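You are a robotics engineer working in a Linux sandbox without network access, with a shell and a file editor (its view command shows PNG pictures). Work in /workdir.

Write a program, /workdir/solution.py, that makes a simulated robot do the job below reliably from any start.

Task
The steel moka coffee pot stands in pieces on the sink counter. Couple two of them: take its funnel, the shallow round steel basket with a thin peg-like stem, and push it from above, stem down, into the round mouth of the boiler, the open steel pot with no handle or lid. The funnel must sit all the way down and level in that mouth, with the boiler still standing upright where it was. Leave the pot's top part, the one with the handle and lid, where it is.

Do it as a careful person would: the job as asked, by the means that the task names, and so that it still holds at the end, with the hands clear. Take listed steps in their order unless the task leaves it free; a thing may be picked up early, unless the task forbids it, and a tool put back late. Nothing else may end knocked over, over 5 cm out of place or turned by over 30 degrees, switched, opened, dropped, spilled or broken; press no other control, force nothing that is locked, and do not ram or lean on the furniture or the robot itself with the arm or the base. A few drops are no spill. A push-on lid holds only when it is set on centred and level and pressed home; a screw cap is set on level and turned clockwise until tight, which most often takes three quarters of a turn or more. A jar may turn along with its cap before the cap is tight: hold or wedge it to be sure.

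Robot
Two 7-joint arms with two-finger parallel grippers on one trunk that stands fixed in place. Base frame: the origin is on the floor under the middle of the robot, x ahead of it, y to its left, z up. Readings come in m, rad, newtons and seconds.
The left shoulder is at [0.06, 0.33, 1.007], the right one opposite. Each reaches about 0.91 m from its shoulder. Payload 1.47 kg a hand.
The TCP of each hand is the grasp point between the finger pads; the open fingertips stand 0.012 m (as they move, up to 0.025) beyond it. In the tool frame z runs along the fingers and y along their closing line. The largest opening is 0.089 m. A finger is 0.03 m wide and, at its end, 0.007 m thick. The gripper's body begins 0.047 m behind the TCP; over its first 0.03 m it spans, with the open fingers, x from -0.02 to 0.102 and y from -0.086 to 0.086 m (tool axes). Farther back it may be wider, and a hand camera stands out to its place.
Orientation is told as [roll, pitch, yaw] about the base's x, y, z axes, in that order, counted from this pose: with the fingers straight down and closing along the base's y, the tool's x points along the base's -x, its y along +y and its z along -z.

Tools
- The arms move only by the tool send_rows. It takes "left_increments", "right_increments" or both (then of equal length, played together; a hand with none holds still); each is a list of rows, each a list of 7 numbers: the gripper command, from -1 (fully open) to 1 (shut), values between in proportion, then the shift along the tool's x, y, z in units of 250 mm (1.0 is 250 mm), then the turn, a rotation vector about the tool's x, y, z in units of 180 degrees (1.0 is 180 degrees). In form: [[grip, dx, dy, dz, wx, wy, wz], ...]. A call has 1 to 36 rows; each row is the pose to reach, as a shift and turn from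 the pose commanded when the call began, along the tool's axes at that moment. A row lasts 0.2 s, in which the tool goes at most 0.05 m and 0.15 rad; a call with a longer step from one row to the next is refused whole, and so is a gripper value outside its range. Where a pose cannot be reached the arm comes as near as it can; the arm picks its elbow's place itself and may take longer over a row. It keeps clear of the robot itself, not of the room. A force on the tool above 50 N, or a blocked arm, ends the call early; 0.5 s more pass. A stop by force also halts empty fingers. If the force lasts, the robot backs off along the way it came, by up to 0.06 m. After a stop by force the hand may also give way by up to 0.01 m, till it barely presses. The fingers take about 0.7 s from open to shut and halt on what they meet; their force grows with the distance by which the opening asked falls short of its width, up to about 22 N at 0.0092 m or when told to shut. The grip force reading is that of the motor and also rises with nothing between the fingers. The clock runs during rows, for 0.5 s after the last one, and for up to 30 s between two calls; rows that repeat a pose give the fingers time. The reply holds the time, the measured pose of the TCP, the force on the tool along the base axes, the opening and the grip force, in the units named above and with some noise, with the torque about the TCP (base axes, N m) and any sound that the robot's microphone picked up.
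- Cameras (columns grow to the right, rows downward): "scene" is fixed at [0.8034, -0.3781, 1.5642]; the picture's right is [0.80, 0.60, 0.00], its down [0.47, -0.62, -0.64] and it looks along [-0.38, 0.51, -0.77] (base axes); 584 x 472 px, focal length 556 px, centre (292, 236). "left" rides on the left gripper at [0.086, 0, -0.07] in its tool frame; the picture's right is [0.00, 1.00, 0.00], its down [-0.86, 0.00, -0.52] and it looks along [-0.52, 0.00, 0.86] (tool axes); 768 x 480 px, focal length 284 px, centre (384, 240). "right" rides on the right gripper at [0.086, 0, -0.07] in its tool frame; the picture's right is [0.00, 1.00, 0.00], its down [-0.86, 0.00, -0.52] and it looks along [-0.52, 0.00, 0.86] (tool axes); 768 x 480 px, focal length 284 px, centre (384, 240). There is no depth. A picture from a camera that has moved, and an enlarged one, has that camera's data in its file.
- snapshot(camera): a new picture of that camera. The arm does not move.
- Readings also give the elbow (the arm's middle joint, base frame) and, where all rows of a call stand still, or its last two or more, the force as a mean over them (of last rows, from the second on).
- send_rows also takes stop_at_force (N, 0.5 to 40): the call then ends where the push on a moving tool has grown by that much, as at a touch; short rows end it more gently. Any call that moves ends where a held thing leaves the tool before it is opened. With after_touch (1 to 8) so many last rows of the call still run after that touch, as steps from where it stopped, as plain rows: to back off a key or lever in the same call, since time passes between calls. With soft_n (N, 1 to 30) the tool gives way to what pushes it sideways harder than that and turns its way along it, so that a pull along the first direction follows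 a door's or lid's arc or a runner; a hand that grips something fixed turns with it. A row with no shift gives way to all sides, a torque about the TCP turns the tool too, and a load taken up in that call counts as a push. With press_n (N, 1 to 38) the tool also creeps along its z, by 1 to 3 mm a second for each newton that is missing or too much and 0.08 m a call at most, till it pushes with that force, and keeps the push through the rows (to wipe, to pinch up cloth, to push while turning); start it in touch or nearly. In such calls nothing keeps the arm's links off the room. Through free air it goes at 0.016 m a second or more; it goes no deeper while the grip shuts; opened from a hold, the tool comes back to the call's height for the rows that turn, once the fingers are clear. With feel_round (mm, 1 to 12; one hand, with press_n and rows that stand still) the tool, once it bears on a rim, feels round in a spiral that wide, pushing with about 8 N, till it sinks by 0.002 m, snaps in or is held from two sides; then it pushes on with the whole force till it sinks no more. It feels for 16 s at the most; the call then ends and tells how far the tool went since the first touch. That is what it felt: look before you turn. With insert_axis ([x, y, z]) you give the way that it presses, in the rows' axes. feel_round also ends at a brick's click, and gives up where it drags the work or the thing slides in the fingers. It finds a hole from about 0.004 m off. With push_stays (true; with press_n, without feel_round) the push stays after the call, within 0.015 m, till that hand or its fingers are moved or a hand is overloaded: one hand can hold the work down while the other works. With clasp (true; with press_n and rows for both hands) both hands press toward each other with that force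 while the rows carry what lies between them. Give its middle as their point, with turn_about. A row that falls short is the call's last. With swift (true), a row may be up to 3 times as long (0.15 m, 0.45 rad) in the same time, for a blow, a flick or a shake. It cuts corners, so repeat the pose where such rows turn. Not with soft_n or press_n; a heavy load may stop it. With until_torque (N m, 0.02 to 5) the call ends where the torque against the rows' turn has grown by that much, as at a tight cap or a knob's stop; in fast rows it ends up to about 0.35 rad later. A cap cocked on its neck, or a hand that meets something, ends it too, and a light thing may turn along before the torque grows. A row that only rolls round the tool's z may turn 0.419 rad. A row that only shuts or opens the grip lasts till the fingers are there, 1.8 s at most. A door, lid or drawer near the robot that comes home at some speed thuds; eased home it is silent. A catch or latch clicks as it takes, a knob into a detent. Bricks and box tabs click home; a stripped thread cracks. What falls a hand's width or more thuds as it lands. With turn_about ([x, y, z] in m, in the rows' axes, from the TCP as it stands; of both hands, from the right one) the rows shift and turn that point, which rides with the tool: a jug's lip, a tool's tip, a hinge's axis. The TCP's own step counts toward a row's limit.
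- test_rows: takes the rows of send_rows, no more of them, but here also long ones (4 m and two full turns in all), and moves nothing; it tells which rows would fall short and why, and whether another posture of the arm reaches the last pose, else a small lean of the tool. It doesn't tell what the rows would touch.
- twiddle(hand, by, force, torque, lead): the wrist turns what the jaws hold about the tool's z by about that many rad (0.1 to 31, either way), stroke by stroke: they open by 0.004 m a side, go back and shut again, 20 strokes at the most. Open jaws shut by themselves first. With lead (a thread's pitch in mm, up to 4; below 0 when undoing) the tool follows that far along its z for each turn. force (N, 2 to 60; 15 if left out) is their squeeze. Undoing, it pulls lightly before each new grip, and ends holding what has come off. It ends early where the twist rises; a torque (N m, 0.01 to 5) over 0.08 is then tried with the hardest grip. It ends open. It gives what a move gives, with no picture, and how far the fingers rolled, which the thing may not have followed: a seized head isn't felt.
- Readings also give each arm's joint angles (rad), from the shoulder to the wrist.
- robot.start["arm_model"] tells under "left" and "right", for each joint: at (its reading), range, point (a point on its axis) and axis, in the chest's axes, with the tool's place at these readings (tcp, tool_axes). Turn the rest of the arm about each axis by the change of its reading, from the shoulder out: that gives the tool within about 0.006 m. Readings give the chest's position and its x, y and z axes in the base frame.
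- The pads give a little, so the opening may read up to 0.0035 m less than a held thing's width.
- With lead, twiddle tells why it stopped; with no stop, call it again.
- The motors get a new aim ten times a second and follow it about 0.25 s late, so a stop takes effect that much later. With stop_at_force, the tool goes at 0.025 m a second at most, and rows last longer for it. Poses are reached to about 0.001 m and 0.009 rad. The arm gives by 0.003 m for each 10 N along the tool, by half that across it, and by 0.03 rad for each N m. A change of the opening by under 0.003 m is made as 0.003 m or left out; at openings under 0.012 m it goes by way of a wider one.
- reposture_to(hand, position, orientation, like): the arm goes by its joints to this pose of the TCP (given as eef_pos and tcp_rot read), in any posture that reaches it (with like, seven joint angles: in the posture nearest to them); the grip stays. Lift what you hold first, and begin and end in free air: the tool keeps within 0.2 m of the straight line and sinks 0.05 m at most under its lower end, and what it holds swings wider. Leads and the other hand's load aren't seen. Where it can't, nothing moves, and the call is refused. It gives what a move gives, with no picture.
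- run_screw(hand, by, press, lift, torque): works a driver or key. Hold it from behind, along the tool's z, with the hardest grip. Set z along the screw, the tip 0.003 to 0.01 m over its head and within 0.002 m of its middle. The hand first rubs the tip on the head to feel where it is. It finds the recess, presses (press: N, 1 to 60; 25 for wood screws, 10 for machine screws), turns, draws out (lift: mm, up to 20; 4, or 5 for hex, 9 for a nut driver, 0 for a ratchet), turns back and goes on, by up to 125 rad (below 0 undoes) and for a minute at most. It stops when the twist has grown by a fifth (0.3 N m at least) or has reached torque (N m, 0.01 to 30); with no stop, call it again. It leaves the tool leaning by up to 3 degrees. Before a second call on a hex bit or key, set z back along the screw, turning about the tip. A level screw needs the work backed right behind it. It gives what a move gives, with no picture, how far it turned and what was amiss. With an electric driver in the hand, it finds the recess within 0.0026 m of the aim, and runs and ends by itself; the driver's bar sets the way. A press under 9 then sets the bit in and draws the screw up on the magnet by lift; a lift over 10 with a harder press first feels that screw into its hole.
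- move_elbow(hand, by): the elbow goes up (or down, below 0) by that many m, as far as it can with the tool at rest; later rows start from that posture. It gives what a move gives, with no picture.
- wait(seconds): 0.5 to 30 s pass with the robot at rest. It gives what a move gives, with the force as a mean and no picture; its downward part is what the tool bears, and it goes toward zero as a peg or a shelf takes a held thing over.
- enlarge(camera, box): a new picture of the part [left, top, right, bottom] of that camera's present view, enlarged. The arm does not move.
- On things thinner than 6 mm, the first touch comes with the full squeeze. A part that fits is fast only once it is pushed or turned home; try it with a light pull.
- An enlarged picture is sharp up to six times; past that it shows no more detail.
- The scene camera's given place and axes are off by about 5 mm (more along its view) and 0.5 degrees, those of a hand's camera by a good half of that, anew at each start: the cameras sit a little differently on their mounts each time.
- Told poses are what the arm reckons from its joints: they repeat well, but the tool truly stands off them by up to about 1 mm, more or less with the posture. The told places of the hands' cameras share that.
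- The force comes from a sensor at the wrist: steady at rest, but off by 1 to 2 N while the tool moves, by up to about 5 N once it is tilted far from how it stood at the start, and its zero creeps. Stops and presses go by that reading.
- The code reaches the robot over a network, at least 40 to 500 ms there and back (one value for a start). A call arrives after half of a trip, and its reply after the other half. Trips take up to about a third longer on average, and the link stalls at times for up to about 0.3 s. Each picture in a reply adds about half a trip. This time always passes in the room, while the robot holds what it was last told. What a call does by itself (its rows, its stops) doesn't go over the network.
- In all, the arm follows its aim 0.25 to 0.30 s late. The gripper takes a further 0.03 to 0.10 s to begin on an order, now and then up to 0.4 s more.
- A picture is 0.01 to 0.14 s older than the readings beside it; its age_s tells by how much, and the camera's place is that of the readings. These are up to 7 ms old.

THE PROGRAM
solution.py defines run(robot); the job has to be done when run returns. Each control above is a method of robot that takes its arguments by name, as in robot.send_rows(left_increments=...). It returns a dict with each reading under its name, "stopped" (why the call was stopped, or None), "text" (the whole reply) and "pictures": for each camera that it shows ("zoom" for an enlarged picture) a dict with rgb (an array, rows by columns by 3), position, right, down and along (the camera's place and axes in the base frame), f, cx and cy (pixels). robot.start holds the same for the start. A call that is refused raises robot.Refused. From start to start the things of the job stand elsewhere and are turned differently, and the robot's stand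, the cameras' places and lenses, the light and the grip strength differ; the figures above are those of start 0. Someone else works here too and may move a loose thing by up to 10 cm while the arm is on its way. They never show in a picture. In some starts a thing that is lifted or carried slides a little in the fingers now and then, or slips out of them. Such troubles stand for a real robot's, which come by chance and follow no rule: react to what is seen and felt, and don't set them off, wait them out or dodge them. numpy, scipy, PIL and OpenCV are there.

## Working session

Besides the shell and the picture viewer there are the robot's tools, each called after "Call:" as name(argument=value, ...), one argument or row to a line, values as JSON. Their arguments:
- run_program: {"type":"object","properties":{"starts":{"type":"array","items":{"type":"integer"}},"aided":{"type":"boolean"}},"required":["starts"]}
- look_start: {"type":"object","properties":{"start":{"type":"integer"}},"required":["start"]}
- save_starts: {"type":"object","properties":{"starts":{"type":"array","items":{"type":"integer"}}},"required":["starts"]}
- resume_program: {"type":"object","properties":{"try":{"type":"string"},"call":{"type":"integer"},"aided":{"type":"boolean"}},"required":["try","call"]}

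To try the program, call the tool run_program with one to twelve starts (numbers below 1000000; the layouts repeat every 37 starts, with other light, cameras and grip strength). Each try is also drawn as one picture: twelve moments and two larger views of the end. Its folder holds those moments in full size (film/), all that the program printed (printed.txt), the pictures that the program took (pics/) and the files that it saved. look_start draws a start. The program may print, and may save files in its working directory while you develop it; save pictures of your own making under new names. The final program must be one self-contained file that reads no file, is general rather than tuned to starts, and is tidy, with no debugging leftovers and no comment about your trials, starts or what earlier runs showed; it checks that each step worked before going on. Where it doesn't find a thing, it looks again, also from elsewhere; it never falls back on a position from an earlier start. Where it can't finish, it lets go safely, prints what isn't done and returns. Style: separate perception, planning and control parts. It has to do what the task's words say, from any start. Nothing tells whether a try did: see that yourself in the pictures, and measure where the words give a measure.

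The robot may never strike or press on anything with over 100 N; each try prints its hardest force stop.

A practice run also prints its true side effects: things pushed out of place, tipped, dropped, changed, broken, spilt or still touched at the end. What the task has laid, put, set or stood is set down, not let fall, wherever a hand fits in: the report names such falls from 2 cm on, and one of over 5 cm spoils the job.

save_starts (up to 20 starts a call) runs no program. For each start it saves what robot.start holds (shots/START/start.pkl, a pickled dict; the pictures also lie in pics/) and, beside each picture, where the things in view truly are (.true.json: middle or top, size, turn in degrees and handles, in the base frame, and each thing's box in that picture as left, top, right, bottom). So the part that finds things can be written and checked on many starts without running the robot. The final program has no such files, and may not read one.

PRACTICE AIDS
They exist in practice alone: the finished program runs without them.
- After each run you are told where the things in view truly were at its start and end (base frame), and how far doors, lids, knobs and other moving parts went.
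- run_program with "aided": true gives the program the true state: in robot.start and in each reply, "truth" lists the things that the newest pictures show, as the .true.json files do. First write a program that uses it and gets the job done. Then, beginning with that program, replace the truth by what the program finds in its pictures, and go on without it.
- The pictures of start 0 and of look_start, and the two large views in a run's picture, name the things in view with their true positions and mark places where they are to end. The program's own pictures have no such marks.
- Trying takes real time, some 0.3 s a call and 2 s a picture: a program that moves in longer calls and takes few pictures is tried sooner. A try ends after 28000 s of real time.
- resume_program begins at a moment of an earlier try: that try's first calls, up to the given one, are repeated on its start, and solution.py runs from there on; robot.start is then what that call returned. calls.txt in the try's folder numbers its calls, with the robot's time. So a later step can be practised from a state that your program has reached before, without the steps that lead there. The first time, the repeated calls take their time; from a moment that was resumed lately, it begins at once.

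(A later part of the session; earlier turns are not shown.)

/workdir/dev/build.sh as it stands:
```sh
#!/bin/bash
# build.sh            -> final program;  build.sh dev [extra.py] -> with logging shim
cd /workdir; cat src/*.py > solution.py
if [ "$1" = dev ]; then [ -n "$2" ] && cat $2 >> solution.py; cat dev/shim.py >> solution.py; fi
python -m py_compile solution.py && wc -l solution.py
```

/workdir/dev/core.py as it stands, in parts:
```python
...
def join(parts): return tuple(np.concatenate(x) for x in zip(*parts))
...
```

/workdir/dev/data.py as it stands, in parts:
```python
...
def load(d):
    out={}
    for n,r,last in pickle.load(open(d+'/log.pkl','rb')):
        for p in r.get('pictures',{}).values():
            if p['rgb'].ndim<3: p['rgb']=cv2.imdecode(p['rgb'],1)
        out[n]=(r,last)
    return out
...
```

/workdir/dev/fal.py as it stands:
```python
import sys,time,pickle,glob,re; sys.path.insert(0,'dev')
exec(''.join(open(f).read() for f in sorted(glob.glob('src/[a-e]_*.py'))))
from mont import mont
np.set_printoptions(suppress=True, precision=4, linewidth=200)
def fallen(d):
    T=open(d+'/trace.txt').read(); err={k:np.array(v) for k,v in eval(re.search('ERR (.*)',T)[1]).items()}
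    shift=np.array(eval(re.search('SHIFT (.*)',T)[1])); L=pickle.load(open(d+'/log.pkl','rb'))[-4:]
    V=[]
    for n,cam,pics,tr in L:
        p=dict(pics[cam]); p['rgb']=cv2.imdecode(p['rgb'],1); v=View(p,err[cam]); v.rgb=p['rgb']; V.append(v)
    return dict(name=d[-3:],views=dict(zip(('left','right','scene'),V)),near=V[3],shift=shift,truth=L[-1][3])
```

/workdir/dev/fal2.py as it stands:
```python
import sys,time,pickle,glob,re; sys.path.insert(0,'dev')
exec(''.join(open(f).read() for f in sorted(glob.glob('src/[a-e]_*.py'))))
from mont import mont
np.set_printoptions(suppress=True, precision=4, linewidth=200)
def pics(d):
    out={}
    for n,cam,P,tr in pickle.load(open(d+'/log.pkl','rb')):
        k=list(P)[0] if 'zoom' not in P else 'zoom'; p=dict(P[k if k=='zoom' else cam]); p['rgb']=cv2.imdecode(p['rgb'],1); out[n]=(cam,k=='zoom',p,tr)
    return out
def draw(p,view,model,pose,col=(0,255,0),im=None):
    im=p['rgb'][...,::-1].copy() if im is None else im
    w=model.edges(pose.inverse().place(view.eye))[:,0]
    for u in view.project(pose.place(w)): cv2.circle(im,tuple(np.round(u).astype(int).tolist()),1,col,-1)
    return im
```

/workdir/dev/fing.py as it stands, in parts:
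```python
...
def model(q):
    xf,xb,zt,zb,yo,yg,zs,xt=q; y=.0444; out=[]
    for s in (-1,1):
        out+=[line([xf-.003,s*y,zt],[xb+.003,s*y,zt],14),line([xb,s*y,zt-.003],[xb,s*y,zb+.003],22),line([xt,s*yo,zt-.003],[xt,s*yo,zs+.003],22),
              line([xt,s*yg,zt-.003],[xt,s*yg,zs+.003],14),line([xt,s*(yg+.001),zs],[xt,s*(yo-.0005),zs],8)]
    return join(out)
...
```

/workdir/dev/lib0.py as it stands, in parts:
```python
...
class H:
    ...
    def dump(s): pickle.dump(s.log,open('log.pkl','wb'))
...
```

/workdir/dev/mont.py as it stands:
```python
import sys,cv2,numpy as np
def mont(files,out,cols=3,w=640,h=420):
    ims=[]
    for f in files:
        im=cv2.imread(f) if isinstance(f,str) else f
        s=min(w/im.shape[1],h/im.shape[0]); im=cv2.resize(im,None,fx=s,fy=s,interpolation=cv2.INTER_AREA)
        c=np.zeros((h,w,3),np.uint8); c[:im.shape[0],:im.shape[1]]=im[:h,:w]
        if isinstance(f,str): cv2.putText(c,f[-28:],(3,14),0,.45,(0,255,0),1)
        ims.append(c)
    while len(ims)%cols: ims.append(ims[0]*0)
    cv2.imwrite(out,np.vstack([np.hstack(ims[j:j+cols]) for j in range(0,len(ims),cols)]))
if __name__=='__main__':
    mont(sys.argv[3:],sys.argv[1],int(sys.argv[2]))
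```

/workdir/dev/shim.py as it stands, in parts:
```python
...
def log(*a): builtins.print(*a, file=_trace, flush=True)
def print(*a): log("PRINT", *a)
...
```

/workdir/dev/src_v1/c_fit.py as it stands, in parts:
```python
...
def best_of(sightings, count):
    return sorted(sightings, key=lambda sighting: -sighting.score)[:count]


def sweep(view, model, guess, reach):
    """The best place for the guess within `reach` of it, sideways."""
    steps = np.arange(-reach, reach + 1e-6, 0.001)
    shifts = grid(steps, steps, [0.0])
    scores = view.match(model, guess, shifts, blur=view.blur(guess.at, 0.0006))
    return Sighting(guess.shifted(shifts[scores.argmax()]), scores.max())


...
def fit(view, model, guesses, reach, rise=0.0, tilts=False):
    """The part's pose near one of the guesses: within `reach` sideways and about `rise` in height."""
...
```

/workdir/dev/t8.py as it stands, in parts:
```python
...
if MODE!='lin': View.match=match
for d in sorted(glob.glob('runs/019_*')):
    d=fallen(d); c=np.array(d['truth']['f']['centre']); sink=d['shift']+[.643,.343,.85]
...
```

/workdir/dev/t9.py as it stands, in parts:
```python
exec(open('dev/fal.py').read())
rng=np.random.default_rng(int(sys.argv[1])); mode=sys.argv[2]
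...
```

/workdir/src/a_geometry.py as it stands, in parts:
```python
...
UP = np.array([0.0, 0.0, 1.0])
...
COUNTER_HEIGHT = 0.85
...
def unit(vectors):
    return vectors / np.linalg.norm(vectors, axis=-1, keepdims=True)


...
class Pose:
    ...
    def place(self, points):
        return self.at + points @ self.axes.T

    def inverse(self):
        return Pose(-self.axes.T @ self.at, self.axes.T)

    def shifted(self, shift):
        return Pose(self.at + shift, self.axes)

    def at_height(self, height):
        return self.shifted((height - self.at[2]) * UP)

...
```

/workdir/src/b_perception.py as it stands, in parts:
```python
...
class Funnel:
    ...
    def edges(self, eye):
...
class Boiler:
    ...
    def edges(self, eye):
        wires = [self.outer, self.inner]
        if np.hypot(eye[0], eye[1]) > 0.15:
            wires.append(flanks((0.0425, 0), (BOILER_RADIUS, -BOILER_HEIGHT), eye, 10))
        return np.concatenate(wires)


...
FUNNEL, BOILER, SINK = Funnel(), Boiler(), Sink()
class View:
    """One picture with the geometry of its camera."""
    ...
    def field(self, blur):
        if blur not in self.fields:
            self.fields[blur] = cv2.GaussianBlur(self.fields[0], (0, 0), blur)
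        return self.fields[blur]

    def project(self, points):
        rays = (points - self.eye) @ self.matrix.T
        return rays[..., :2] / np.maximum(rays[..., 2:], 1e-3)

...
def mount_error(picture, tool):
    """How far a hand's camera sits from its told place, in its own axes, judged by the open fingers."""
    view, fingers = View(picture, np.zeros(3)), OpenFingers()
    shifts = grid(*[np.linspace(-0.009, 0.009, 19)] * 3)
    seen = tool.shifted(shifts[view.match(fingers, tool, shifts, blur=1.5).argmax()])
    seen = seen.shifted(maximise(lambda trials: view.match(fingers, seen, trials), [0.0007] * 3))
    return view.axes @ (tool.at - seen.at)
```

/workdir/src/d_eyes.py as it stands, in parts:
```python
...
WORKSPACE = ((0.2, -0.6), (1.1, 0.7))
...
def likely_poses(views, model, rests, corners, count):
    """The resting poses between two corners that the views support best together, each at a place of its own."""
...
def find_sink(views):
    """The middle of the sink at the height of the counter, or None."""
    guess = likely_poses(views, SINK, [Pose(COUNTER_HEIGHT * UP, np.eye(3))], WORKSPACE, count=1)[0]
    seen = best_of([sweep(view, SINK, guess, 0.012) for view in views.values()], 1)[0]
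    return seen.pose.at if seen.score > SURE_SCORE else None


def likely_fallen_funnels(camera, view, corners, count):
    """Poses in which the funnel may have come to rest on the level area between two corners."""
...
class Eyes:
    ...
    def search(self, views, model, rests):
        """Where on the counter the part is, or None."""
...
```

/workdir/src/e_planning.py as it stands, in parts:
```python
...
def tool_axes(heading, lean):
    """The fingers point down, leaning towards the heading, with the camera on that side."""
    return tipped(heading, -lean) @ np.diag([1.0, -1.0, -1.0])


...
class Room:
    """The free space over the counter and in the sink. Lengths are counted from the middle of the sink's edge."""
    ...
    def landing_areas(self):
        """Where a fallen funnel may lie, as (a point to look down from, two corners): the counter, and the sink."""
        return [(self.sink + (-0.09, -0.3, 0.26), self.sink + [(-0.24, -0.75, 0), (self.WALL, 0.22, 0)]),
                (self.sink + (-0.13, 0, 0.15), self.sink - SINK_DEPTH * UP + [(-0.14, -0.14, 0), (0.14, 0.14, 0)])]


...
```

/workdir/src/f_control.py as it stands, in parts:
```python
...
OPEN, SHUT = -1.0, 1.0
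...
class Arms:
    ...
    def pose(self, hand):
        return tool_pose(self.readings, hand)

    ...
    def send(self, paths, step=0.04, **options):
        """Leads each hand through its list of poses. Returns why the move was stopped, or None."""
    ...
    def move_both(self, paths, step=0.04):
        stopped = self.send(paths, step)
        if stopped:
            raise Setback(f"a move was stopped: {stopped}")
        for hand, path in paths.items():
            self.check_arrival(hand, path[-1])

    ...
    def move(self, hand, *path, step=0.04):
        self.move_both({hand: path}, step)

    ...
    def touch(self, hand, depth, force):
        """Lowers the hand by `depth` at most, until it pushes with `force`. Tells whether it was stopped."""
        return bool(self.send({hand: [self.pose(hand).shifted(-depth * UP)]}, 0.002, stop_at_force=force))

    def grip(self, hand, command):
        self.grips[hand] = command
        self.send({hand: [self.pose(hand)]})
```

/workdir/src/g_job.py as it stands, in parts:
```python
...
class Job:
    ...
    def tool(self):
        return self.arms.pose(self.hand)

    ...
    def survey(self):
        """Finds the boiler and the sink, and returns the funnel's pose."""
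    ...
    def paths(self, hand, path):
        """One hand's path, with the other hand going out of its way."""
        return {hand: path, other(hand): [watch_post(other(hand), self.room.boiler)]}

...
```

View /workdir/m.png

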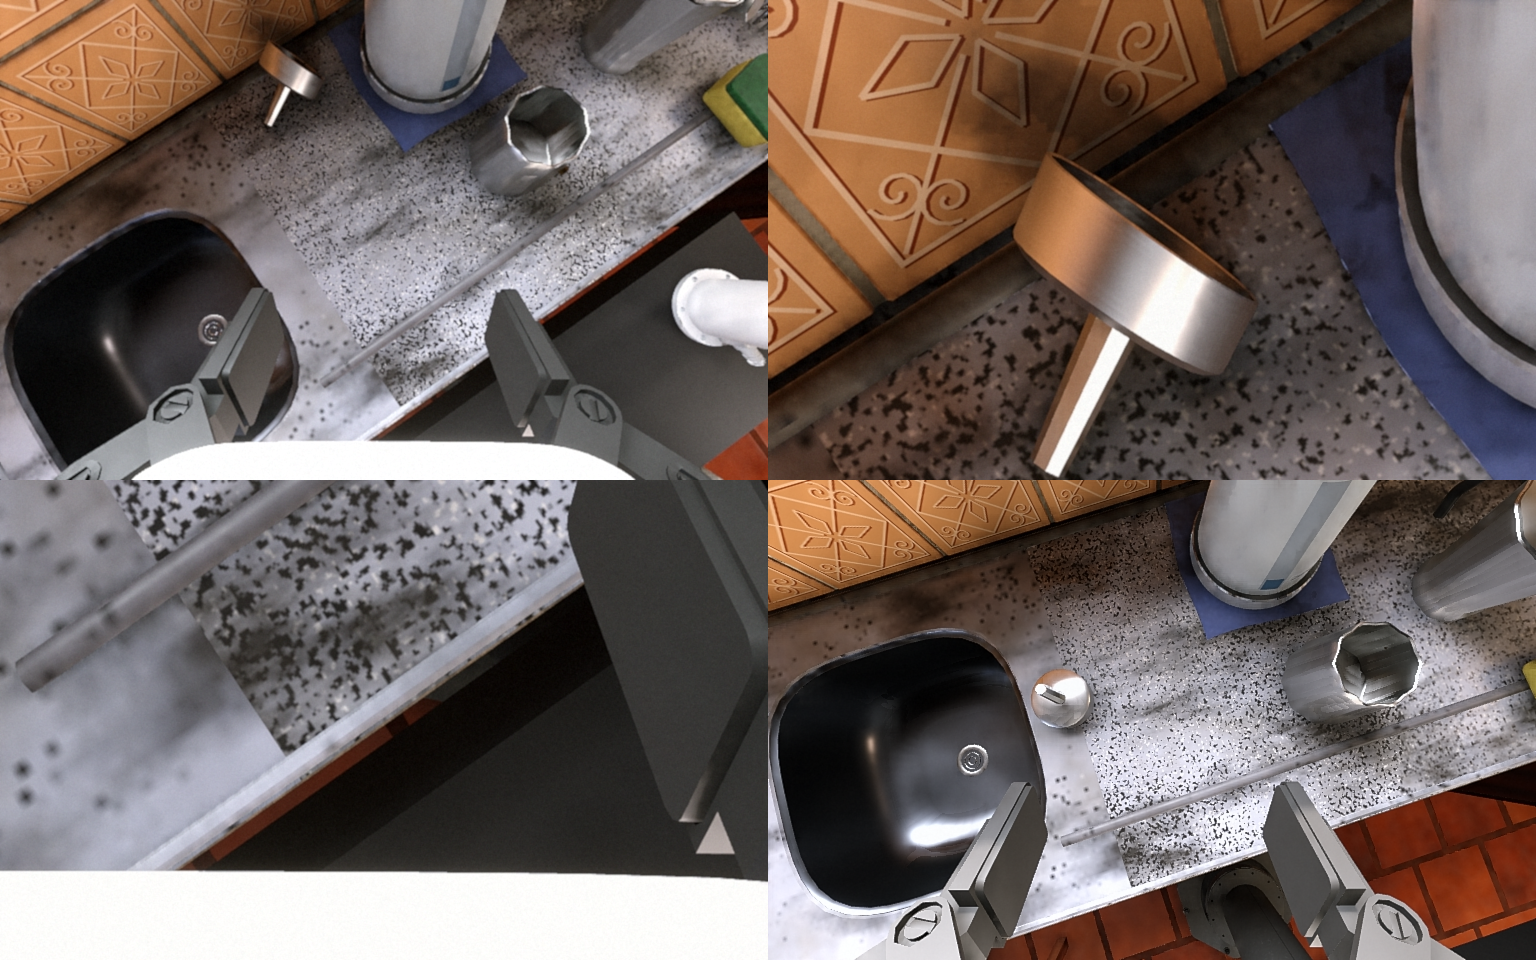

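```bash
cd /workdir; cat > dev/mkset.py <<'E'
exec(open('dev/fal2.py').read())
def tool_of(p):
    A=np.array([p['right'],p['down'],p['along']],float)
    C=np.array([[0,1,0],[-.857,0,-.515],[-.515,0,.857]]); R=(np.linalg.inv(C)@A).T; u,_,vt=np.linalg.svd(R); R=u@vt
    return Pose(np.array(p['position'])-R@[.086,0,-.07],R)
S=[]
for d in sorted(glob.glob('runs/020_*')):
    P=pics(d); ns=sorted(P); T=open(d+'/trace.txt').read()
    first=[P[n] for n in ns[:3]]
    err={c:(mount_error(p,tool_of(p)) if c!='scene' else np.zeros(3)) for c,_,p,_ in first}
    sink=find_sink({c:View(p,err[c]) for c,_,p,_ in first}); print(d,err,sink)
    for n in ns:
        if P[n][0]=='left' and not P[n][1] and all(n+k in P and P[n+k][1] and P[n+k][0]=='left' for k in range(1,5)):
            Z=[]
            for k in range(1,6):
                m=re.search(rf'\n +{n+k} see left funnel ([\d.]+) \[(.*?)\] tilt ([\d.]+) err \[(.*?)\]',T)
                if m and n+k in P and P[n+k][1]: Z.append((P[n+k][2],float(m[1]),np.array(m[2].split(),float),np.linalg.norm(np.array(m[4].split(),float))))
            S.append(dict(name=f'{d[-3:]}.{n}',pic=P[n][2],err=err['left'],sink=sink,truth=P[n][3]['f'],zooms=Z,insink=tool_of(P[n][2]).at[2]<1.05))
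print(len(S),[s['name'] for s in S if s['insink']]); pickle.dump(S,open('dev/set20.pkl','wb'))
E
python dev/mkset.py; python - <<'E'
import json;print(json.load(open('/workdir/start0/pics/000_left.json')))
E
```

```text
runs/020_start124 {'left': array([-0.0022, -0.0005, -0.001 ]), 'right': array([-0.0032, -0.0011, -0.0025]), 'scene': array([0., 0., 0.])} [0.738 0.427 0.85 ]
runs/020_start125 {'left': array([ 0.    ,  0.0003, -0.0064]), 'right': array([-0.0002, -0.0022, -0.0071]), 'scene': array([0., 0., 0.])} [0.499 0.392 0.85 ]
runs/020_start126 {'left': array([-0.002 ,  0.0007,  0.001 ]), 'right': array([-0.0024,  0.0024,  0.0003]), 'scene': array([0., 0., 0.])} [0.639 0.335 0.85 ]
runs/020_start127 {'left': array([-0.0011, -0.002 ,  0.001 ]), 'right': array([-0.0009,  0.0009,  0.0032]), 'scene': array([0., 0., 0.])} [0.682 0.33  0.85 ]
runs/020_start128 {'left': array([-0.0014, -0.003 ,  0.0025]), 'right': array([ 0.0015,  0.0008, -0.0028]), 'scene': array([0., 0., 0.])} [0.738 0.431 0.85 ]
runs/020_start129 {'left': array([ 0.0012, -0.0007, -0.0075]), 'right': array([-0.0011, -0.0005,  0.0005]), 'scene': array([0., 0., 0.])} [0.74  0.493 0.85 ]
41 ['126.315']
{'position': [0.2678, 0.1684, 1.1968], 'right': [0.0005, 1.0, -0.0013], 'down': [0.8558, 0.0003, 0.5171], 'along': [0.5171, -0.0013, -0.8558], 'f': 284.5, 'cx': 384.0, 'cy': 240.0, 'age_s': 0.02}
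```

```bash
cd /workdir; cat > dev/t10.py <<'E'
exec(open('dev/fal2.py').read())
PW=float(sys.argv[1]); EPS=float(sys.argv[2])
def match(self, model, pose, shifts, turns=None, blur=0):
        points, tangents = (model.edges(pose.inverse().place(self.eye)) @ pose.axes.T).transpose(1, 0, 2)
        run = unit(self.project(pose.at + points + 1e-4 * tangents) - self.project(pose.at + points) + 1e-9)
        wanted = np.column_stack([run[:, 1] ** 2 - run[:, 0] ** 2, -2 * run[:, 0] * run[:, 1]])
        if PW:
            w=1/((((1+wanted@wanted.T)/2)**PW).mean(1)+EPS); w/=w.sum()
        else: w=np.ones(len(wanted))/len(wanted)
        if turns is not None:
            points = points @ Rotation.from_rotvec(turns).as_matrix().transpose(0, 2, 1)
        offsets = (points @ self.matrix.T).astype(np.float32)
        origins = ((pose.at + shifts - self.eye) @ self.matrix.T).astype(np.float32)
        u, v, depth = (origins[:, None, i] + offsets[..., i] for i in range(3))
        depth = np.maximum(depth, 1e-3)
        found = cv2.remap(self.field(blur), u / depth, v / depth, cv2.INTER_LINEAR)
        return found.reshape(len(shifts), -1) @ (wanted*w[:,None]).ravel().astype(np.float32)
View.match=match
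S=pickle.load(open('dev/set20.pkl','rb')); seen={}
cases=[]
for s in S:
    k=s['name'][:3]; seen[k]=seen.get(k,0)+1
    if seen[k] in (1,4) or s['insink']: cases.append((s['name'],View(s['pic'],s['err']),s['sink'],s['truth'],s['insink']))
exec(open('dev/fal.py').read().split('def fallen')[1].join(['def fallen','']))
for d in sorted(glob.glob('runs/019_*')):
    d=fallen(d); cases.append((d['name'],d['near'],d['shift']+[.643,.343,.85],d['truth']['f'],d['truth']['f']['centre'][2]<.84))
for name,v,sink,tr,ins in cases:
    t=time.time(); corners=Room(sink,None).landing_areas()[int(ins)][1]; c=np.array(tr['centre'])
    C=likely_fallen_funnels('left',v,corners,12); sc=np.array([v.match(FUNNEL,p,np.zeros((1,3)))[0] for p in C]); e=np.array([np.linalg.norm(p.at-.043*p.z-c) for p in C])
    f=[i for i in np.argsort(-sc) if e[i]>.015][:1]
    print(name,'sink' if ins else 'ctr ',f"t{tr['tilt']:3d} {time.time()-t:.1f}s rank {np.flatnonzero(e<.015)[:1]} true {max(sc[e<.015],default=0):.2f} false {max(sc[e>=.015],default=0):.2f}",*[(C[i].at-sink+[.643,.343,.85]).round(2) for i in f],flush=True)
E
export OMP_NUM_THREADS=1 OPENBLAS_NUM_THREADS=1; python dev/t10.py 0 0 > a.txt & python dev/t10.py 4 0 > b.txt; wait; paste a.txt b.txt | expand -t 80
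```

```text
124.52 ctr  t 65 6.3s rank [] true 0.00 false 0.64 [ 0.44 -0.1   0.9 ]          124.52 ctr  t 65 7.3s rank [] true 0.00 false 0.53 [ 0.6  -0.16  0.93]
124.172 ctr  t 65 6.6s rank [] true 0.00 false 0.80 [0.54 0.26 0.9 ]            124.172 ctr  t 65 8.3s rank [] true 0.00 false 0.64 [0.43 0.21 0.9 ]
125.53 ctr  t 65 6.9s rank [0] true 0.96 false 0.92 [0.42 0.06 0.9 ]            125.53 ctr  t 65 7.8s rank [0] true 0.83 false 0.61 [ 0.42 -0.21  0.89]
125.173 ctr  t 65 6.2s rank [0] true 1.05 false 0.92 [0.42 0.07 0.9 ]           125.173 ctr  t 65 7.6s rank [0] true 1.08 false 0.58 [ 0.42 -0.21  0.89]
126.58 ctr  t 65 7.0s rank [4] true 0.82 false 0.96 [0.43 0.12 0.89]            126.58 ctr  t 65 6.9s rank [0] true 0.89 false 0.64 [ 0.43 -0.2   0.89]
126.186 ctr  t 65 6.7s rank [] true 0.00 false 0.94 [0.43 0.12 0.89]            126.186 ctr  t 65 7.5s rank [] true 0.00 false 0.70 [ 0.43 -0.13  0.9 ]
126.315 sink t 65 2.9s rank [0] true 0.88 false 0.64 [0.54 0.35 0.76]           126.315 sink t 65 4.4s rank [0] true 0.86 false 0.56 [0.57 0.32 0.75]
127.53 ctr  t 65 7.0s rank [2] true 0.84 false 0.97 [0.44 0.08 0.9 ]            127.53 ctr  t 65 8.4s rank [0] true 0.83 false 0.63 [0.43 0.16 0.89]
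127.173 ctr  t 65 8.1s rank [5] true 0.82 false 1.01 [0.44 0.16 0.9 ]           127.173 ctr  t 65 9.5s rank [0] true 0.78 false 0.66 [ 0.43 -0.17  0.89]
128.53 ctr  t166 8.9s rank [] true 0.00 false 1.04 [0.67 0.14 0.84]             128.53 ctr  t166 9.6s rank [] true 0.00 false 1.02 [0.67 0.14 0.84]
128.173 ctr  t166 7.9s rank [] true 0.00 false 1.07 [0.67 0.14 0.84]            128.173 ctr  t166 7.9s rank [] true 0.00 false 1.08 [0.67 0.14 0.84]
129.53 ctr  t 73 7.2s rank [] true 0.00 false 1.00 [ 0.42 -0.01  0.88]          129.53 ctr  t 73 9.4s rank [] true 0.00 false 0.66 [0.43 0.17 0.9 ]
129.174 ctr  t 73 7.8s rank [] true 0.00 false 1.02 [0.43 0.14 0.9 ]            129.174 ctr  t 73 9.1s rank [] true 0.00 false 0.62 [ 0.42 -0.17  0.89]
112 sink t 65 2.9s rank [4] true 0.68 false 0.78 [0.65 0.23 0.75]               112 sink t 65 4.4s rank [0] true 0.71 false 0.47 [0.57 0.37 0.78]
113 ctr  t 65 5.5s rank [0] true 1.11 false 1.00 [ 0.42 -0.14  0.89]            113 ctr  t 65 6.2s rank [0] true 1.03 false 0.65 [ 0.42 -0.14  0.89]
114 sink t 65 2.8s rank [0] true 0.81 false 0.80 [0.62 0.21 0.76]               114 sink t 65 3.4s rank [0] true 0.79 false 0.57 [0.55 0.29 0.79]
115 sink t174 2.6s rank [0] true 0.84 false 0.89 [0.61 0.21 0.76]               115 sink t174 4.3s rank [0] true 0.90 false 0.74 [0.58 0.28 0.78]
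116 ctr  t 65 6.8s rank [1] true 0.78 false 0.79 [0.57 0.22 0.9 ]               116 ctr  t 65 6.5s rank [0] true 0.70 false 0.49 [ 0.74 -0.02  0.88]
117 sink t 68 3.6s rank [0] true 0.87 false 0.70 [0.7  0.39 0.7 ]               117 sink t 68 3.7s rank [0] true 0.86 false 0.63 [0.7  0.39 0.7 ]
118 sink t 65 2.4s rank [0] true 1.05 false 0.76 [0.78 0.35 0.76]               118 sink t 65 4.1s rank [0] true 1.04 false 0.70 [0.63 0.37 0.72]
119 ctr  t  0 6.5s rank [3] true 0.80 false 1.00 [0.52 0.19 0.89]               119 ctr  t  0 7.3s rank [0] true 0.79 false 0.52 [0.74 0.08 0.9 ]
120 ctr  t 65 6.5s rank [0] true 0.86 false 0.66 [0.58 0.18 0.88]               120 ctr  t 65 6.7s rank [0] true 0.82 false 0.57 [0.43 0.23 0.9 ]
121 sink t 65 2.7s rank [0] true 0.85 false 0.79 [0.64 0.46 0.77]               121 sink t 65 3.1s rank [0] true 0.78 false 0.53 [0.64 0.46 0.76]
122 sink t  0 2.8s rank [0] true 0.92 false 0.78 [0.68 0.21 0.75]               122 sink t  0 2.9s rank [0] true 0.92 false 0.72 [0.69 0.29 0.76]
123 ctr  t 65 4.7s rank [0] true 0.92 false 0.93 [ 0.39 -0.01  0.9 ]            123 ctr  t 65 6.1s rank [0] true 0.92 false 0.48 [0.51 0.13 0.86]
```

```bash
cd /workdir; cat > dev/t11.py <<'E'
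exec(open('dev/t10.py').read().split('S=pickle')[0])
S=pickle.load(open('dev/set20.pkl','rb')); seen={}; T=[];F=[]
for s in S:
    k=s['name'][:3]; seen[k]=seen.get(k,0)+1
    if not (seen[k] in (1,3,5) or s['insink']): continue
    c=np.array(s['truth']['centre']); out=''
    for p,sc,at,e in s['zooms']:
        v=View(p,s['err']); lv=.714 if s['insink'] else .85
        # worst case: search the whole neighbourhood in the full view, refit in the enlargement
        full=View(s['pic'],s['err']); m=at*[1,1,0]+lv*UP
        C=likely_fallen_funnels('left',full,[m-[.02,.02,0],m+[.02,.02,0]],2)
        b=best_of([fit(v,FUNNEL,[g],.006,.004,True) for g in C],1)[0]; e2=np.linalg.norm(b.pose.at-.043*b.pose.z-c)
        (T if e2<.025 else F).append(b.score); out+=f" {sc:.2f}>{b.score:.2f}{'*%d'%(e2*1e3) if e2<.025 else ''}"
    print(s['name'],out,flush=True)
print(np.sort(T).round(2),np.sort(F).round(2)[-12:])
E
export OMP_NUM_THREADS=1 OPENBLAS_NUM_THREADS=1; python dev/t11.py 4 0 > a.txt & python dev/t11.py 8 0 > b.txt; wait; cat a.txt b.txt
```

```text
124.52  0.35>0.35 0.79>0.55 0.45>0.53 0.46>0.39 0.40>0.39
124.132  0.89>0.58 0.72>0.46 0.27>0.37 0.84>0.54 0.25>0.23
124.209  0.89>0.72 0.93>0.43 0.90>0.60 0.94>0.64 0.86>0.29
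125.53  0.84>0.72*1 0.90>0.45 0.38>0.32 0.32>0.41 0.55>0.36
125.133  0.68>0.70*2 0.90>0.58 0.41>0.33 0.55>0.74*1 0.31>0.33
125.212  0.79>0.75*1 0.90>0.58 0.44>0.46 0.33>0.28 0.68>0.42
126.58  0.68>0.69*4 0.59>0.28 0.37>0.38 0.36>0.31 0.66>0.68*3
126.146  0.59>0.34 0.89>0.35 0.37>0.32 0.43>0.32 0.36>0.36
126.227  0.88>0.59 0.89>0.63 0.90>0.57 0.87>0.38 0.42>0.38
126.315  0.87>0.82*1 0.42>0.22 0.43>0.36 0.45>0.37 0.39>0.33
127.53  0.88>0.59 0.77>0.50 0.79>0.45 0.91>0.53 0.78>0.73*1
127.133  0.91>0.62 0.47>0.59 0.78>0.53 0.80>0.72*1 0.54>0.42
127.213  0.77>0.54 0.47>0.44 0.77>0.71*1 0.40>0.43 0.31>0.29
128.53  0.78>0.73*23 0.51>0.45 0.95>0.55 0.56>0.60 0.42>0.36
128.133  0.73>0.76*23 0.98>0.74 0.48>0.56 0.43>0.56 0.45>0.35
128.213  0.81>0.82*21 0.93>0.57 0.91>0.53 0.62>0.42 0.22>0.26
129.53  0.87>0.59 0.87>0.65 0.94>0.60 0.80>0.58 0.72>0.58
129.133  0.93>0.63 0.57>0.42 0.20>0.24 0.40>0.36 0.79>0.40
129.214  0.85>0.56 0.89>0.55 0.50>0.56 0.64>0.39 0.40>0.42
[0.68 0.69 0.7  0.71 0.72 0.72 0.73 0.73 0.74 0.75 0.76 0.82 0.82] [0.59 0.59 0.6  0.6  0.6  0.62 0.63 0.63 0.64 0.65 0.72 0.74]
124.52  0.35>0.43 0.79>0.59 0.45>0.50 0.46>0.41 0.40>0.38
124.132  0.89>0.58 0.72>0.45 0.27>0.33 0.84>0.43 0.25>0.35
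124.209  0.89>0.69 0.93>0.65 0.90>0.58 0.94>0.67 0.86>0.48
125.53  0.84>0.70*2 0.90>0.57 0.38>0.37 0.32>0.33 0.55>0.41
125.133  0.68>0.71*10 0.90>0.68 0.41>0.23 0.55>0.69*4 0.31>0.33
125.212  0.79>0.57 0.90>0.69 0.44>0.52 0.33>0.39 0.68>0.33
126.58  0.68>0.76*6 0.59>0.38 0.37>0.39 0.36>0.48 0.66>0.70*3
126.146  0.59>0.61 0.89>0.39 0.37>0.39 0.43>0.33 0.36>0.36
126.227  0.88>0.62 0.89>0.67 0.90>0.60 0.87>0.43 0.42>0.37
126.315  0.87>0.82*1 0.42>0.23 0.43>0.36 0.45>0.39 0.39>0.33
127.53  0.88>0.58 0.77>0.51 0.79>0.60 0.91>0.53 0.78>0.74*1
127.133  0.91>0.64 0.47>0.61 0.78>0.59 0.80>0.72*1 0.54>0.44
127.213  0.77>0.62 0.47>0.28 0.77>0.72*1 0.40>0.51 0.31>0.32
128.53  0.78>0.75 0.51>0.51 0.95>0.37 0.56>0.59 0.42>0.48
128.133  0.73>0.86*10 0.98>0.86 0.48>0.47 0.43>0.47 0.45>0.34
128.213  0.81>0.83*22 0.93>0.47 0.91>0.56 0.62>0.39 0.22>0.30
129.53  0.87>0.55 0.87>0.66 0.94>0.75 0.80>0.57 0.72>0.61
129.133  0.93>0.45 0.57>0.52 0.20>0.31 0.40>0.42 0.79>0.61
129.214  0.85>0.60 0.89>0.55 0.50>0.50 0.64>0.34 0.40>0.40
[0.69 0.7  0.7  0.71 0.72 0.72 0.74 0.76 0.82 0.83 0.86] [0.62 0.64 0.65 0.66 0.67 0.67 0.68 0.69 0.69 0.75 0.75 0.86]
```

```bash
cd /workdir
cat > dev/x7.py <<'E'

def run(robot):
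    job = Job(robot); arms = job.arms; job.survey(); S = job.room.sink; log("SINK", S)
    arms.move_both(job.paths("left", [Pose(S + (-.05, 0, .15), tool_axes(0, 0))])); arms.grip("left", SHUT)
    for z in (-.02, -.055):
      for a in np.radians([0, 45, 90, -45, -90]):
        d = np.array([np.cos(a), np.sin(a), 0]); ax = tool_axes(a, 0)
        for s in (-1, 1):
            if z < -.03 and s > 0: continue
            try:
                arms.move("left", Pose(S + s * .09 * d + (0.06) * UP, ax), Pose(S + s * .09 * d + (z + .0245) * UP, ax))
                st = arms.send({"left": [arms.pose("left").shifted(s * .09 * d)]}, .005, stop_at_force=3)
                log("WALL", z, int(np.degrees(a)), s, round((arms.pose("left").at - S) @ d * s + .015, 3), bool(st))
                arms.move("left", Pose(S + s * .09 * d + (z + .0245) * UP, ax), Pose(S + s * .09 * d + .06 * UP, ax))
            except Setback as e: log("SB", e)
    for d, a in (((0, -1, 0), 0), ((-1, 0, 0), np.pi / 2)):
        out = []
        for r in np.arange(.13, .25, .012):
            try:
                arms.move("left", job.tool.at_height(.92), Pose(S + r * np.array(d) + (0.02 if a == 0 else 0, 0, .06), tool_axes(a, 0)))
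                st = arms.touch("left", .06, 3); out.append((round(r, 3), round(job.tool.at[2] - .0245 - .85, 3)))
            except Setback as e: log("SB", e)
        log("TOP", d, *[f"{r}:{h}" for r, h in out])
    arms.move("left", job.tool.at_height(1.05))
E
dev/build.sh dev dev/x7.py
```

```text
1095 solution.py
```

Call:
run_program(
  starts=[126],
  aided=true,
)

```text
start 126: the program ran to its end; ended at 262 s after 98 calls; force stops 0; side effects: none; picture: runs/021_start126/film.png
truly, at the start (base frame, m): moka funnel middle [0.739, 0.016, 0.893], turned 3.0 degrees; moka lid middle [0.65, -0.4, 0.976], turned to -0.0 degrees (shut 0.0, open 100.0); moka pot middle [0.579, -0.024, 0.895], turned -17.0 degrees; sponge middle [0.481, -0.479, 0.87]; moka top middle [0.675, -0.4, 0.909], turned 0.0 degrees; kettle lid middle [0.784, -0.178, 1.065], turned to -0.0 degrees (shut 0.0, open 82.0); electric kettle middle [0.789, -0.205, 0.966], turned -80.0 degrees; kettle base middle [0.782, -0.174, 0.862], turned -80.0 degrees; blue cloth middle [0.78, -0.175, 0.851], its own corners [[0.677, -0.275, 0.851], [0.874, -0.28, 0.851], [0.88, -0.082, 0.853], [0.683, -0.076, 0.851]], 100% lying open; kettle switch middle [0.802, -0.277, 0.889], turned to 0.0 degrees (shut 0.0, open 14.0)
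truly, at the end (base frame, m): moka funnel middle [0.739, 0.016, 0.893], turned 3.0 degrees; sponge middle [0.481, -0.479, 0.87]; moka lid middle [0.65, -0.4, 0.976], turned to -0.0 degrees (shut 0.0, open 100.0); sink tap middle [0.803, 0.36, 1.053], turned to 0.0 degrees (shut 0.0, open 120.0); water jug middle [0.616, -0.7, 0.925], turned 0.0 degrees; moka pot middle [0.579, -0.024, 0.895], turned -17.0 degrees; moka top middle [0.675, -0.4, 0.909], turned 0.0 degrees; immersion heater middle [0.648, -0.58, 0.867], turned 180.0 degrees
truly, parts that move: moka lid turns from 0 (shut) to 100 (open) degrees: -0 at the start, -0 to -0 on the way, -0 at the end; kettle lid turns from 0 (shut) to 82 (open) degrees: -0 at the start, -0 to -0 on the way, -0 at the end; kettle switch turns from 0 (shut) to 14 (open) degrees: 0 at the start, 0 to 0 on the way, 0 at the end; sink tap turns from 0 (shut) to 120 (open) degrees: 0 at the start, 0 to 0 on the way, 0 at the end
```

```bash
cd /workdir; grep -E "^(SINK|WALL|TOP|SB)" runs/021_start126/trace.txt
```

```text
SINK [0.639 0.335 0.85 ]
WALL -0.02 0 -1 0.153 True
WALL -0.02 0 1 0.135 True
SB a move was stopped: stopped in row 3 (left hand): the arm was blocked; the commanded pose is now the measured one
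WALL -0.02 45 -1 0.168 True
WALL -0.02 45 1 0.191 True
WALL -0.02 90 -1 0.149 True
WALL -0.02 90 1 0.169 True
WALL -0.02 -45 -1 0.179 True
WALL -0.02 -45 1 0.174 True
WALL -0.02 -90 -1 0.169 True
WALL -0.02 -90 1 0.149 True
WALL -0.055 0 -1 0.151 True
WALL -0.055 45 -1 0.166 True
WALL -0.055 90 -1 0.147 True
WALL -0.055 -45 -1 0.177 True
WALL -0.055 -90 -1 0.167 True
TOP (0, -1, 0) 0.13:-0.025 0.142:-0.008 0.154:0.0 0.166:-0.0 0.178:-0.0 0.19:-0.0 0.202:-0.0 0.214:-0.0 0.226:-0.0 0.238:0.0
TOP (-1, 0, 0) 0.13:-0.024 0.142:-0.013 0.154:-0.0 0.166:0.0 0.178:0.0 0.19:-0.0 0.202:0.0 0.214:-0.0 0.226:-0.0 0.238:0.0
```

```bash
cd /workdir; cat > dev/t12.py <<'E'
exec(open('dev/fal2.py').read()); exec(open('dev/fal.py').read().split('def fallen')[1].join(['def fallen','']))
exec(open('dev/mkset.py').read().split('\n',1)[1].split('S=[]')[0])
if len(sys.argv)>1: exec('PW='+sys.argv[1]+';EPS=0\ndef match'+open('dev/t10.py').read().split('def match')[1].split('S=pickle')[0])
def rep(name,V,shift):
    guess = likely_poses(V, SINK, [Pose(COUNTER_HEIGHT * UP, np.eye(3))], WORKSPACE, count=1)[0]
    print(name,shift,*[f"{c} {s.score:.2f} {((s.pose.at-shift-[.643,.343,.85])[:2]*1e3).round()}" for c,v in V.items() for s in [sweep(v,SINK,guess,.012)]])
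for d in sorted(glob.glob('runs/019_*')):
    d=fallen(d); rep(d['name'],d['views'],d['shift'])
for d in sorted(glob.glob('runs/020_*')):
    P=pics(d); first=[P[n] for n in sorted(P)[:3]]
    V={c:View(p,mount_error(p,tool_of(p)) if c!='scene' else np.zeros(3)) for c,_,p,_ in first}
    rep(d[-3:],V,np.zeros(3))
E
python dev/t12.py > a.txt & python dev/t12.py 4 > b.txt; wait; cat a.txt; echo; cat b.txt
```

```text
112 [0.15 0.   0.  ] left 0.90 [-6. -1.] right 0.84 [ 1. -4.] scene 0.51 [-3.  7.]
113 [0.15 0.   0.  ] left 1.05 [1. 3.] right 0.86 [-4. -7.] scene 0.70 [ 1. -1.]
114 [ 0.05 -0.05  0.  ] left 0.96 [ 3. -2.] right 1.10 [ -3. -10.] scene 0.62 [-9. -8.]
115 [0.15 0.15 0.  ] left 0.94 [ 2. -1.] right 0.96 [ -3. -10.] scene 0.35 [12.  8.]
116 [0.15 0.1  0.  ] left 1.07 [0. 0.] right 0.78 [-3. -5.] scene 0.82 [-1. -1.]
117 [0.1  0.05 0.  ] left 1.10 [-3.  1.] right 0.77 [ 2. -1.] scene 0.74 [ 3. -2.]
118 [0.1 0.  0. ] left 1.02 [3. 0.] right 0.94 [ 0. -5.] scene 0.57 [ -2. -14.]
119 [0.1  0.05 0.  ] left 1.02 [-1.  1.] right 0.99 [-3. -4.] scene 0.86 [-18.  -3.]
120 [0.15 0.05 0.  ] left 0.97 [-6.  1.] right 0.83 [ 1. -4.] scene 0.68 [ 1. -2.]
121 [0.1 0.1 0. ] left 1.03 [-4. -2.] right 1.09 [ -4. -13.] scene 0.00 [-15. -20.]
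122 [-0.1  0.   0. ] left 0.91 [6. 0.] right 0.76 [-2. -9.] scene 0.20 [1. 0.]
123 [0.1  0.15 0.  ] left 1.06 [-5. -1.] right 0.64 [ 7. -6.] scene 0.64 [-13.  -2.]
124 [0. 0. 0.] left 1.00 [ 99. 100.] right 1.02 [95. 84.] scene 0.89 [100.  94.]
125 [0. 0. 0.] left 0.88 [-144.   49.] right 0.65 [-156.   41.] scene 0.51 [-144.   43.]
126 [0. 0. 0.] left 1.00 [6. 5.] right 1.09 [-4. -8.] scene 0.89 [-8. -7.]
127 [0. 0. 0.] left 1.01 [50.  1.] right 1.09 [ 39. -13.] scene 0.73 [ 48. -13.]
128 [0. 0. 0.] left 1.05 [ 95. 101.] right 1.11 [95. 88.] scene 0.00 [85. 83.]
129 [0. 0. 0.] left 1.08 [ 97. 150.] right 0.97 [ 94. 137.] scene 0.65 [100. 142.]

112 [0.15 0.   0.  ] left 0.86 [-5. -1.] right 0.86 [ 1. -5.] scene 0.52 [-3.  7.]
113 [0.15 0.   0.  ] left 1.05 [-3.  3.] right 0.86 [-4. -7.] scene 0.69 [-1. -1.]
114 [ 0.05 -0.05  0.  ] left 0.94 [ 3. -1.] right 1.04 [ -3. -10.] scene 0.64 [-9. -7.]
115 [0.15 0.15 0.  ] left 0.91 [2. 0.] right 0.97 [ -3. -10.] scene 0.40 [12.  8.]
116 [0.15 0.1  0.  ] left 1.07 [-4.  0.] right 0.83 [-3. -3.] scene 0.88 [-1. -1.]
117 [0.1  0.05 0.  ] left 1.09 [-3.  1.] right 0.78 [ 1. -8.] scene 0.77 [ 3. -2.]
118 [0.1 0.  0. ] left 1.04 [3. 0.] right 0.97 [ 0. -5.] scene 0.57 [ -2. -14.]
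119 [0.1  0.05 0.  ] left 1.03 [0. 1.] right 1.01 [-3. -4.] scene 0.91 [-18.  -3.]
120 [0.15 0.05 0.  ] left 0.94 [-6.  1.] right 0.88 [ 1. -4.] scene 0.69 [ 1. -3.]
121 [0.1 0.1 0. ] left 1.02 [-4. -2.] right 1.03 [ -4. -13.] scene 0.00 [-15. -20.]
122 [-0.1  0.   0. ] left 0.85 [6. 0.] right 0.71 [-3. -7.] scene 0.19 [1. 0.]
123 [0.1  0.15 0.  ] left 1.05 [-4. -1.] right 0.64 [ 8. -7.] scene 0.62 [-12.  -2.]
124 [0. 0. 0.] left 0.97 [ 99. 100.] right 0.95 [95. 84.] scene 0.93 [100.  94.]
125 [0. 0. 0.] left 0.84 [-144.   49.] right 0.63 [-157.   42.] scene 0.56 [-144.   43.]
126 [0. 0. 0.] left 0.95 [2. 5.] right 1.04 [-4. -8.] scene 0.94 [-8. -7.]
127 [0. 0. 0.] left 0.99 [48.  1.] right 1.07 [ 40. -13.] scene 0.67 [ 48. -13.]
128 [0. 0. 0.] left 1.05 [ 95. 101.] right 1.07 [94. 88.] scene 0.00 [85. 83.]
129 [0. 0. 0.] left 1.08 [ 97. 150.] right 0.81 [ 94. 136.] scene 0.65 [100. 142.]
```

```bash
cd /workdir; export OMP_NUM_THREADS=1 OPENBLAS_NUM_THREADS=1; (python dev/t11.py 2 0 | tail -1; python dev/t10.py 2 0) > a.txt & (python dev/t11.py 1 0 | tail -1; python dev/t10.py 1 0) > b.txt; wait; head -1 a.txt b.txt; paste <(tail -n +2 a.txt | cut -c1-58) <(tail -n +2 b.txt | cut -c20-58)
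```

```text
==> a.txt <==
[0.69 0.7  0.71 0.72 0.73 0.73 0.74 0.74 0.76 0.76 0.77 0.82 0.83] [0.6  0.61 0.62 0.62 0.63 0.63 0.64 0.64 0.65 0.66 0.73 0.74]

==> b.txt <==
[0.7  0.7  0.72 0.73 0.74 0.74 0.75 0.75 0.76 0.76 0.77 0.81 0.84] [0.65 0.65 0.65 0.66 0.66 0.67 0.67 0.7  0.73 0.73 0.74 0.75]
124.52 ctr  t 65 5.2s rank [] true 0.00 false 0.68 [ 0.43 	4s rank [] true 0.00 false 0.55 [ 0.6  
124.172 ctr  t 65 5.1s rank [] true 0.00 false 0.67 [0.42 	.2s rank [] true 0.00 false 0.72 [ 0.42
125.53 ctr  t 65 5.0s rank [0] true 1.00 false 0.65 [ 0.42	1s rank [0] true 0.99 false 0.76 [ 0.41
125.173 ctr  t 65 5.1s rank [0] true 1.07 false 0.66 [ 0.4	.0s rank [0] true 1.05 false 0.64 [ 0.4
126.58 ctr  t 65 4.9s rank [0] true 0.83 false 0.57 [ 0.56	0s rank [0] true 0.86 false 0.66 [ 0.43
126.186 ctr  t 65 5.0s rank [] true 0.00 false 0.70 [ 0.43	.0s rank [] true 0.00 false 0.72 [ 0.43
126.315 sink t 65 2.2s rank [0] true 0.86 false 0.55 [0.55	.2s rank [0] true 0.86 false 0.57 [0.55
127.53 ctr  t 65 5.4s rank [0] true 0.83 false 0.68 [0.43 	7s rank [0] true 0.83 false 0.72 [0.43 
127.173 ctr  t 65 5.1s rank [0] true 0.77 false 0.67 [ 0.4	.0s rank [0] true 0.79 false 0.73 [ 0.4
128.53 ctr  t166 5.4s rank [] true 0.00 false 1.03 [0.67 0	4s rank [] true 0.00 false 1.03 [0.67 0
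128.173 ctr  t166 5.1s rank [] true 0.00 false 1.07 [0.67 	.2s rank [] true 0.00 false 1.10 [0.67 
129.53 ctr  t 73 5.2s rank [] true 0.00 false 0.68 [ 0.42 	2s rank [] true 0.00 false 0.59 [ 0.57 
129.174 ctr  t 73 5.1s rank [] true 0.00 false 0.69 [ 0.42	.1s rank [] true 0.00 false 0.77 [ 0.43
112 sink t 65 2.4s rank [0] true 0.70 false 0.48 [0.62 0.4	rank [0] true 0.70 false 0.49 [0.62 0.4
113 ctr  t 65 4.0s rank [0] true 1.02 false 0.59 [ 0.42 -0	rank [0] true 1.03 false 0.76 [ 0.42 -0
114 sink t 65 2.4s rank [0] true 0.79 false 0.54 [0.54 0.3	rank [0] true 0.80 false 0.54 [0.58 0.3
115 sink t174 2.2s rank [0] true 0.96 false 0.75 [0.58 0.2	rank [0] true 0.81 false 0.78 [0.58 0.2
116 ctr  t 65 4.7s rank [0] true 0.71 false 0.48 [0.64 0.1	rank [0] true 0.72 false 0.49 [0.6  0.1
117 sink t 68 2.2s rank [0] true 0.87 false 0.64 [0.7  0.3	rank [0] true 0.88 false 0.65 [0.7  0.3
118 sink t 65 2.2s rank [0] true 1.04 false 0.72 [0.63 0.3	rank [0] true 1.04 false 0.73 [0.63 0.3
119 ctr  t  0 4.2s rank [0] true 0.79 false 0.53 [0.74 0.0	rank [0] true 0.79 false 0.56 [ 0.62 -0
120 ctr  t 65 4.2s rank [0] true 0.83 false 0.56 [0.43 0.2	rank [0] true 0.84 false 0.59 [0.42 0.0
121 sink t 65 2.2s rank [0] true 0.76 false 0.54 [0.63 0.4	rank [0] true 0.79 false 0.59 [0.66 0.2
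122 sink t  0 2.3s rank [0] true 0.92 false 0.72 [0.69 0.2	rank [0] true 0.92 false 0.72 [0.69 0.2
123 ctr  t 65 4.0s rank [0] true 0.91 false 0.63 [0.51 0.1	rank [0] true 0.92 false 0.64 [0.51 0.1
```

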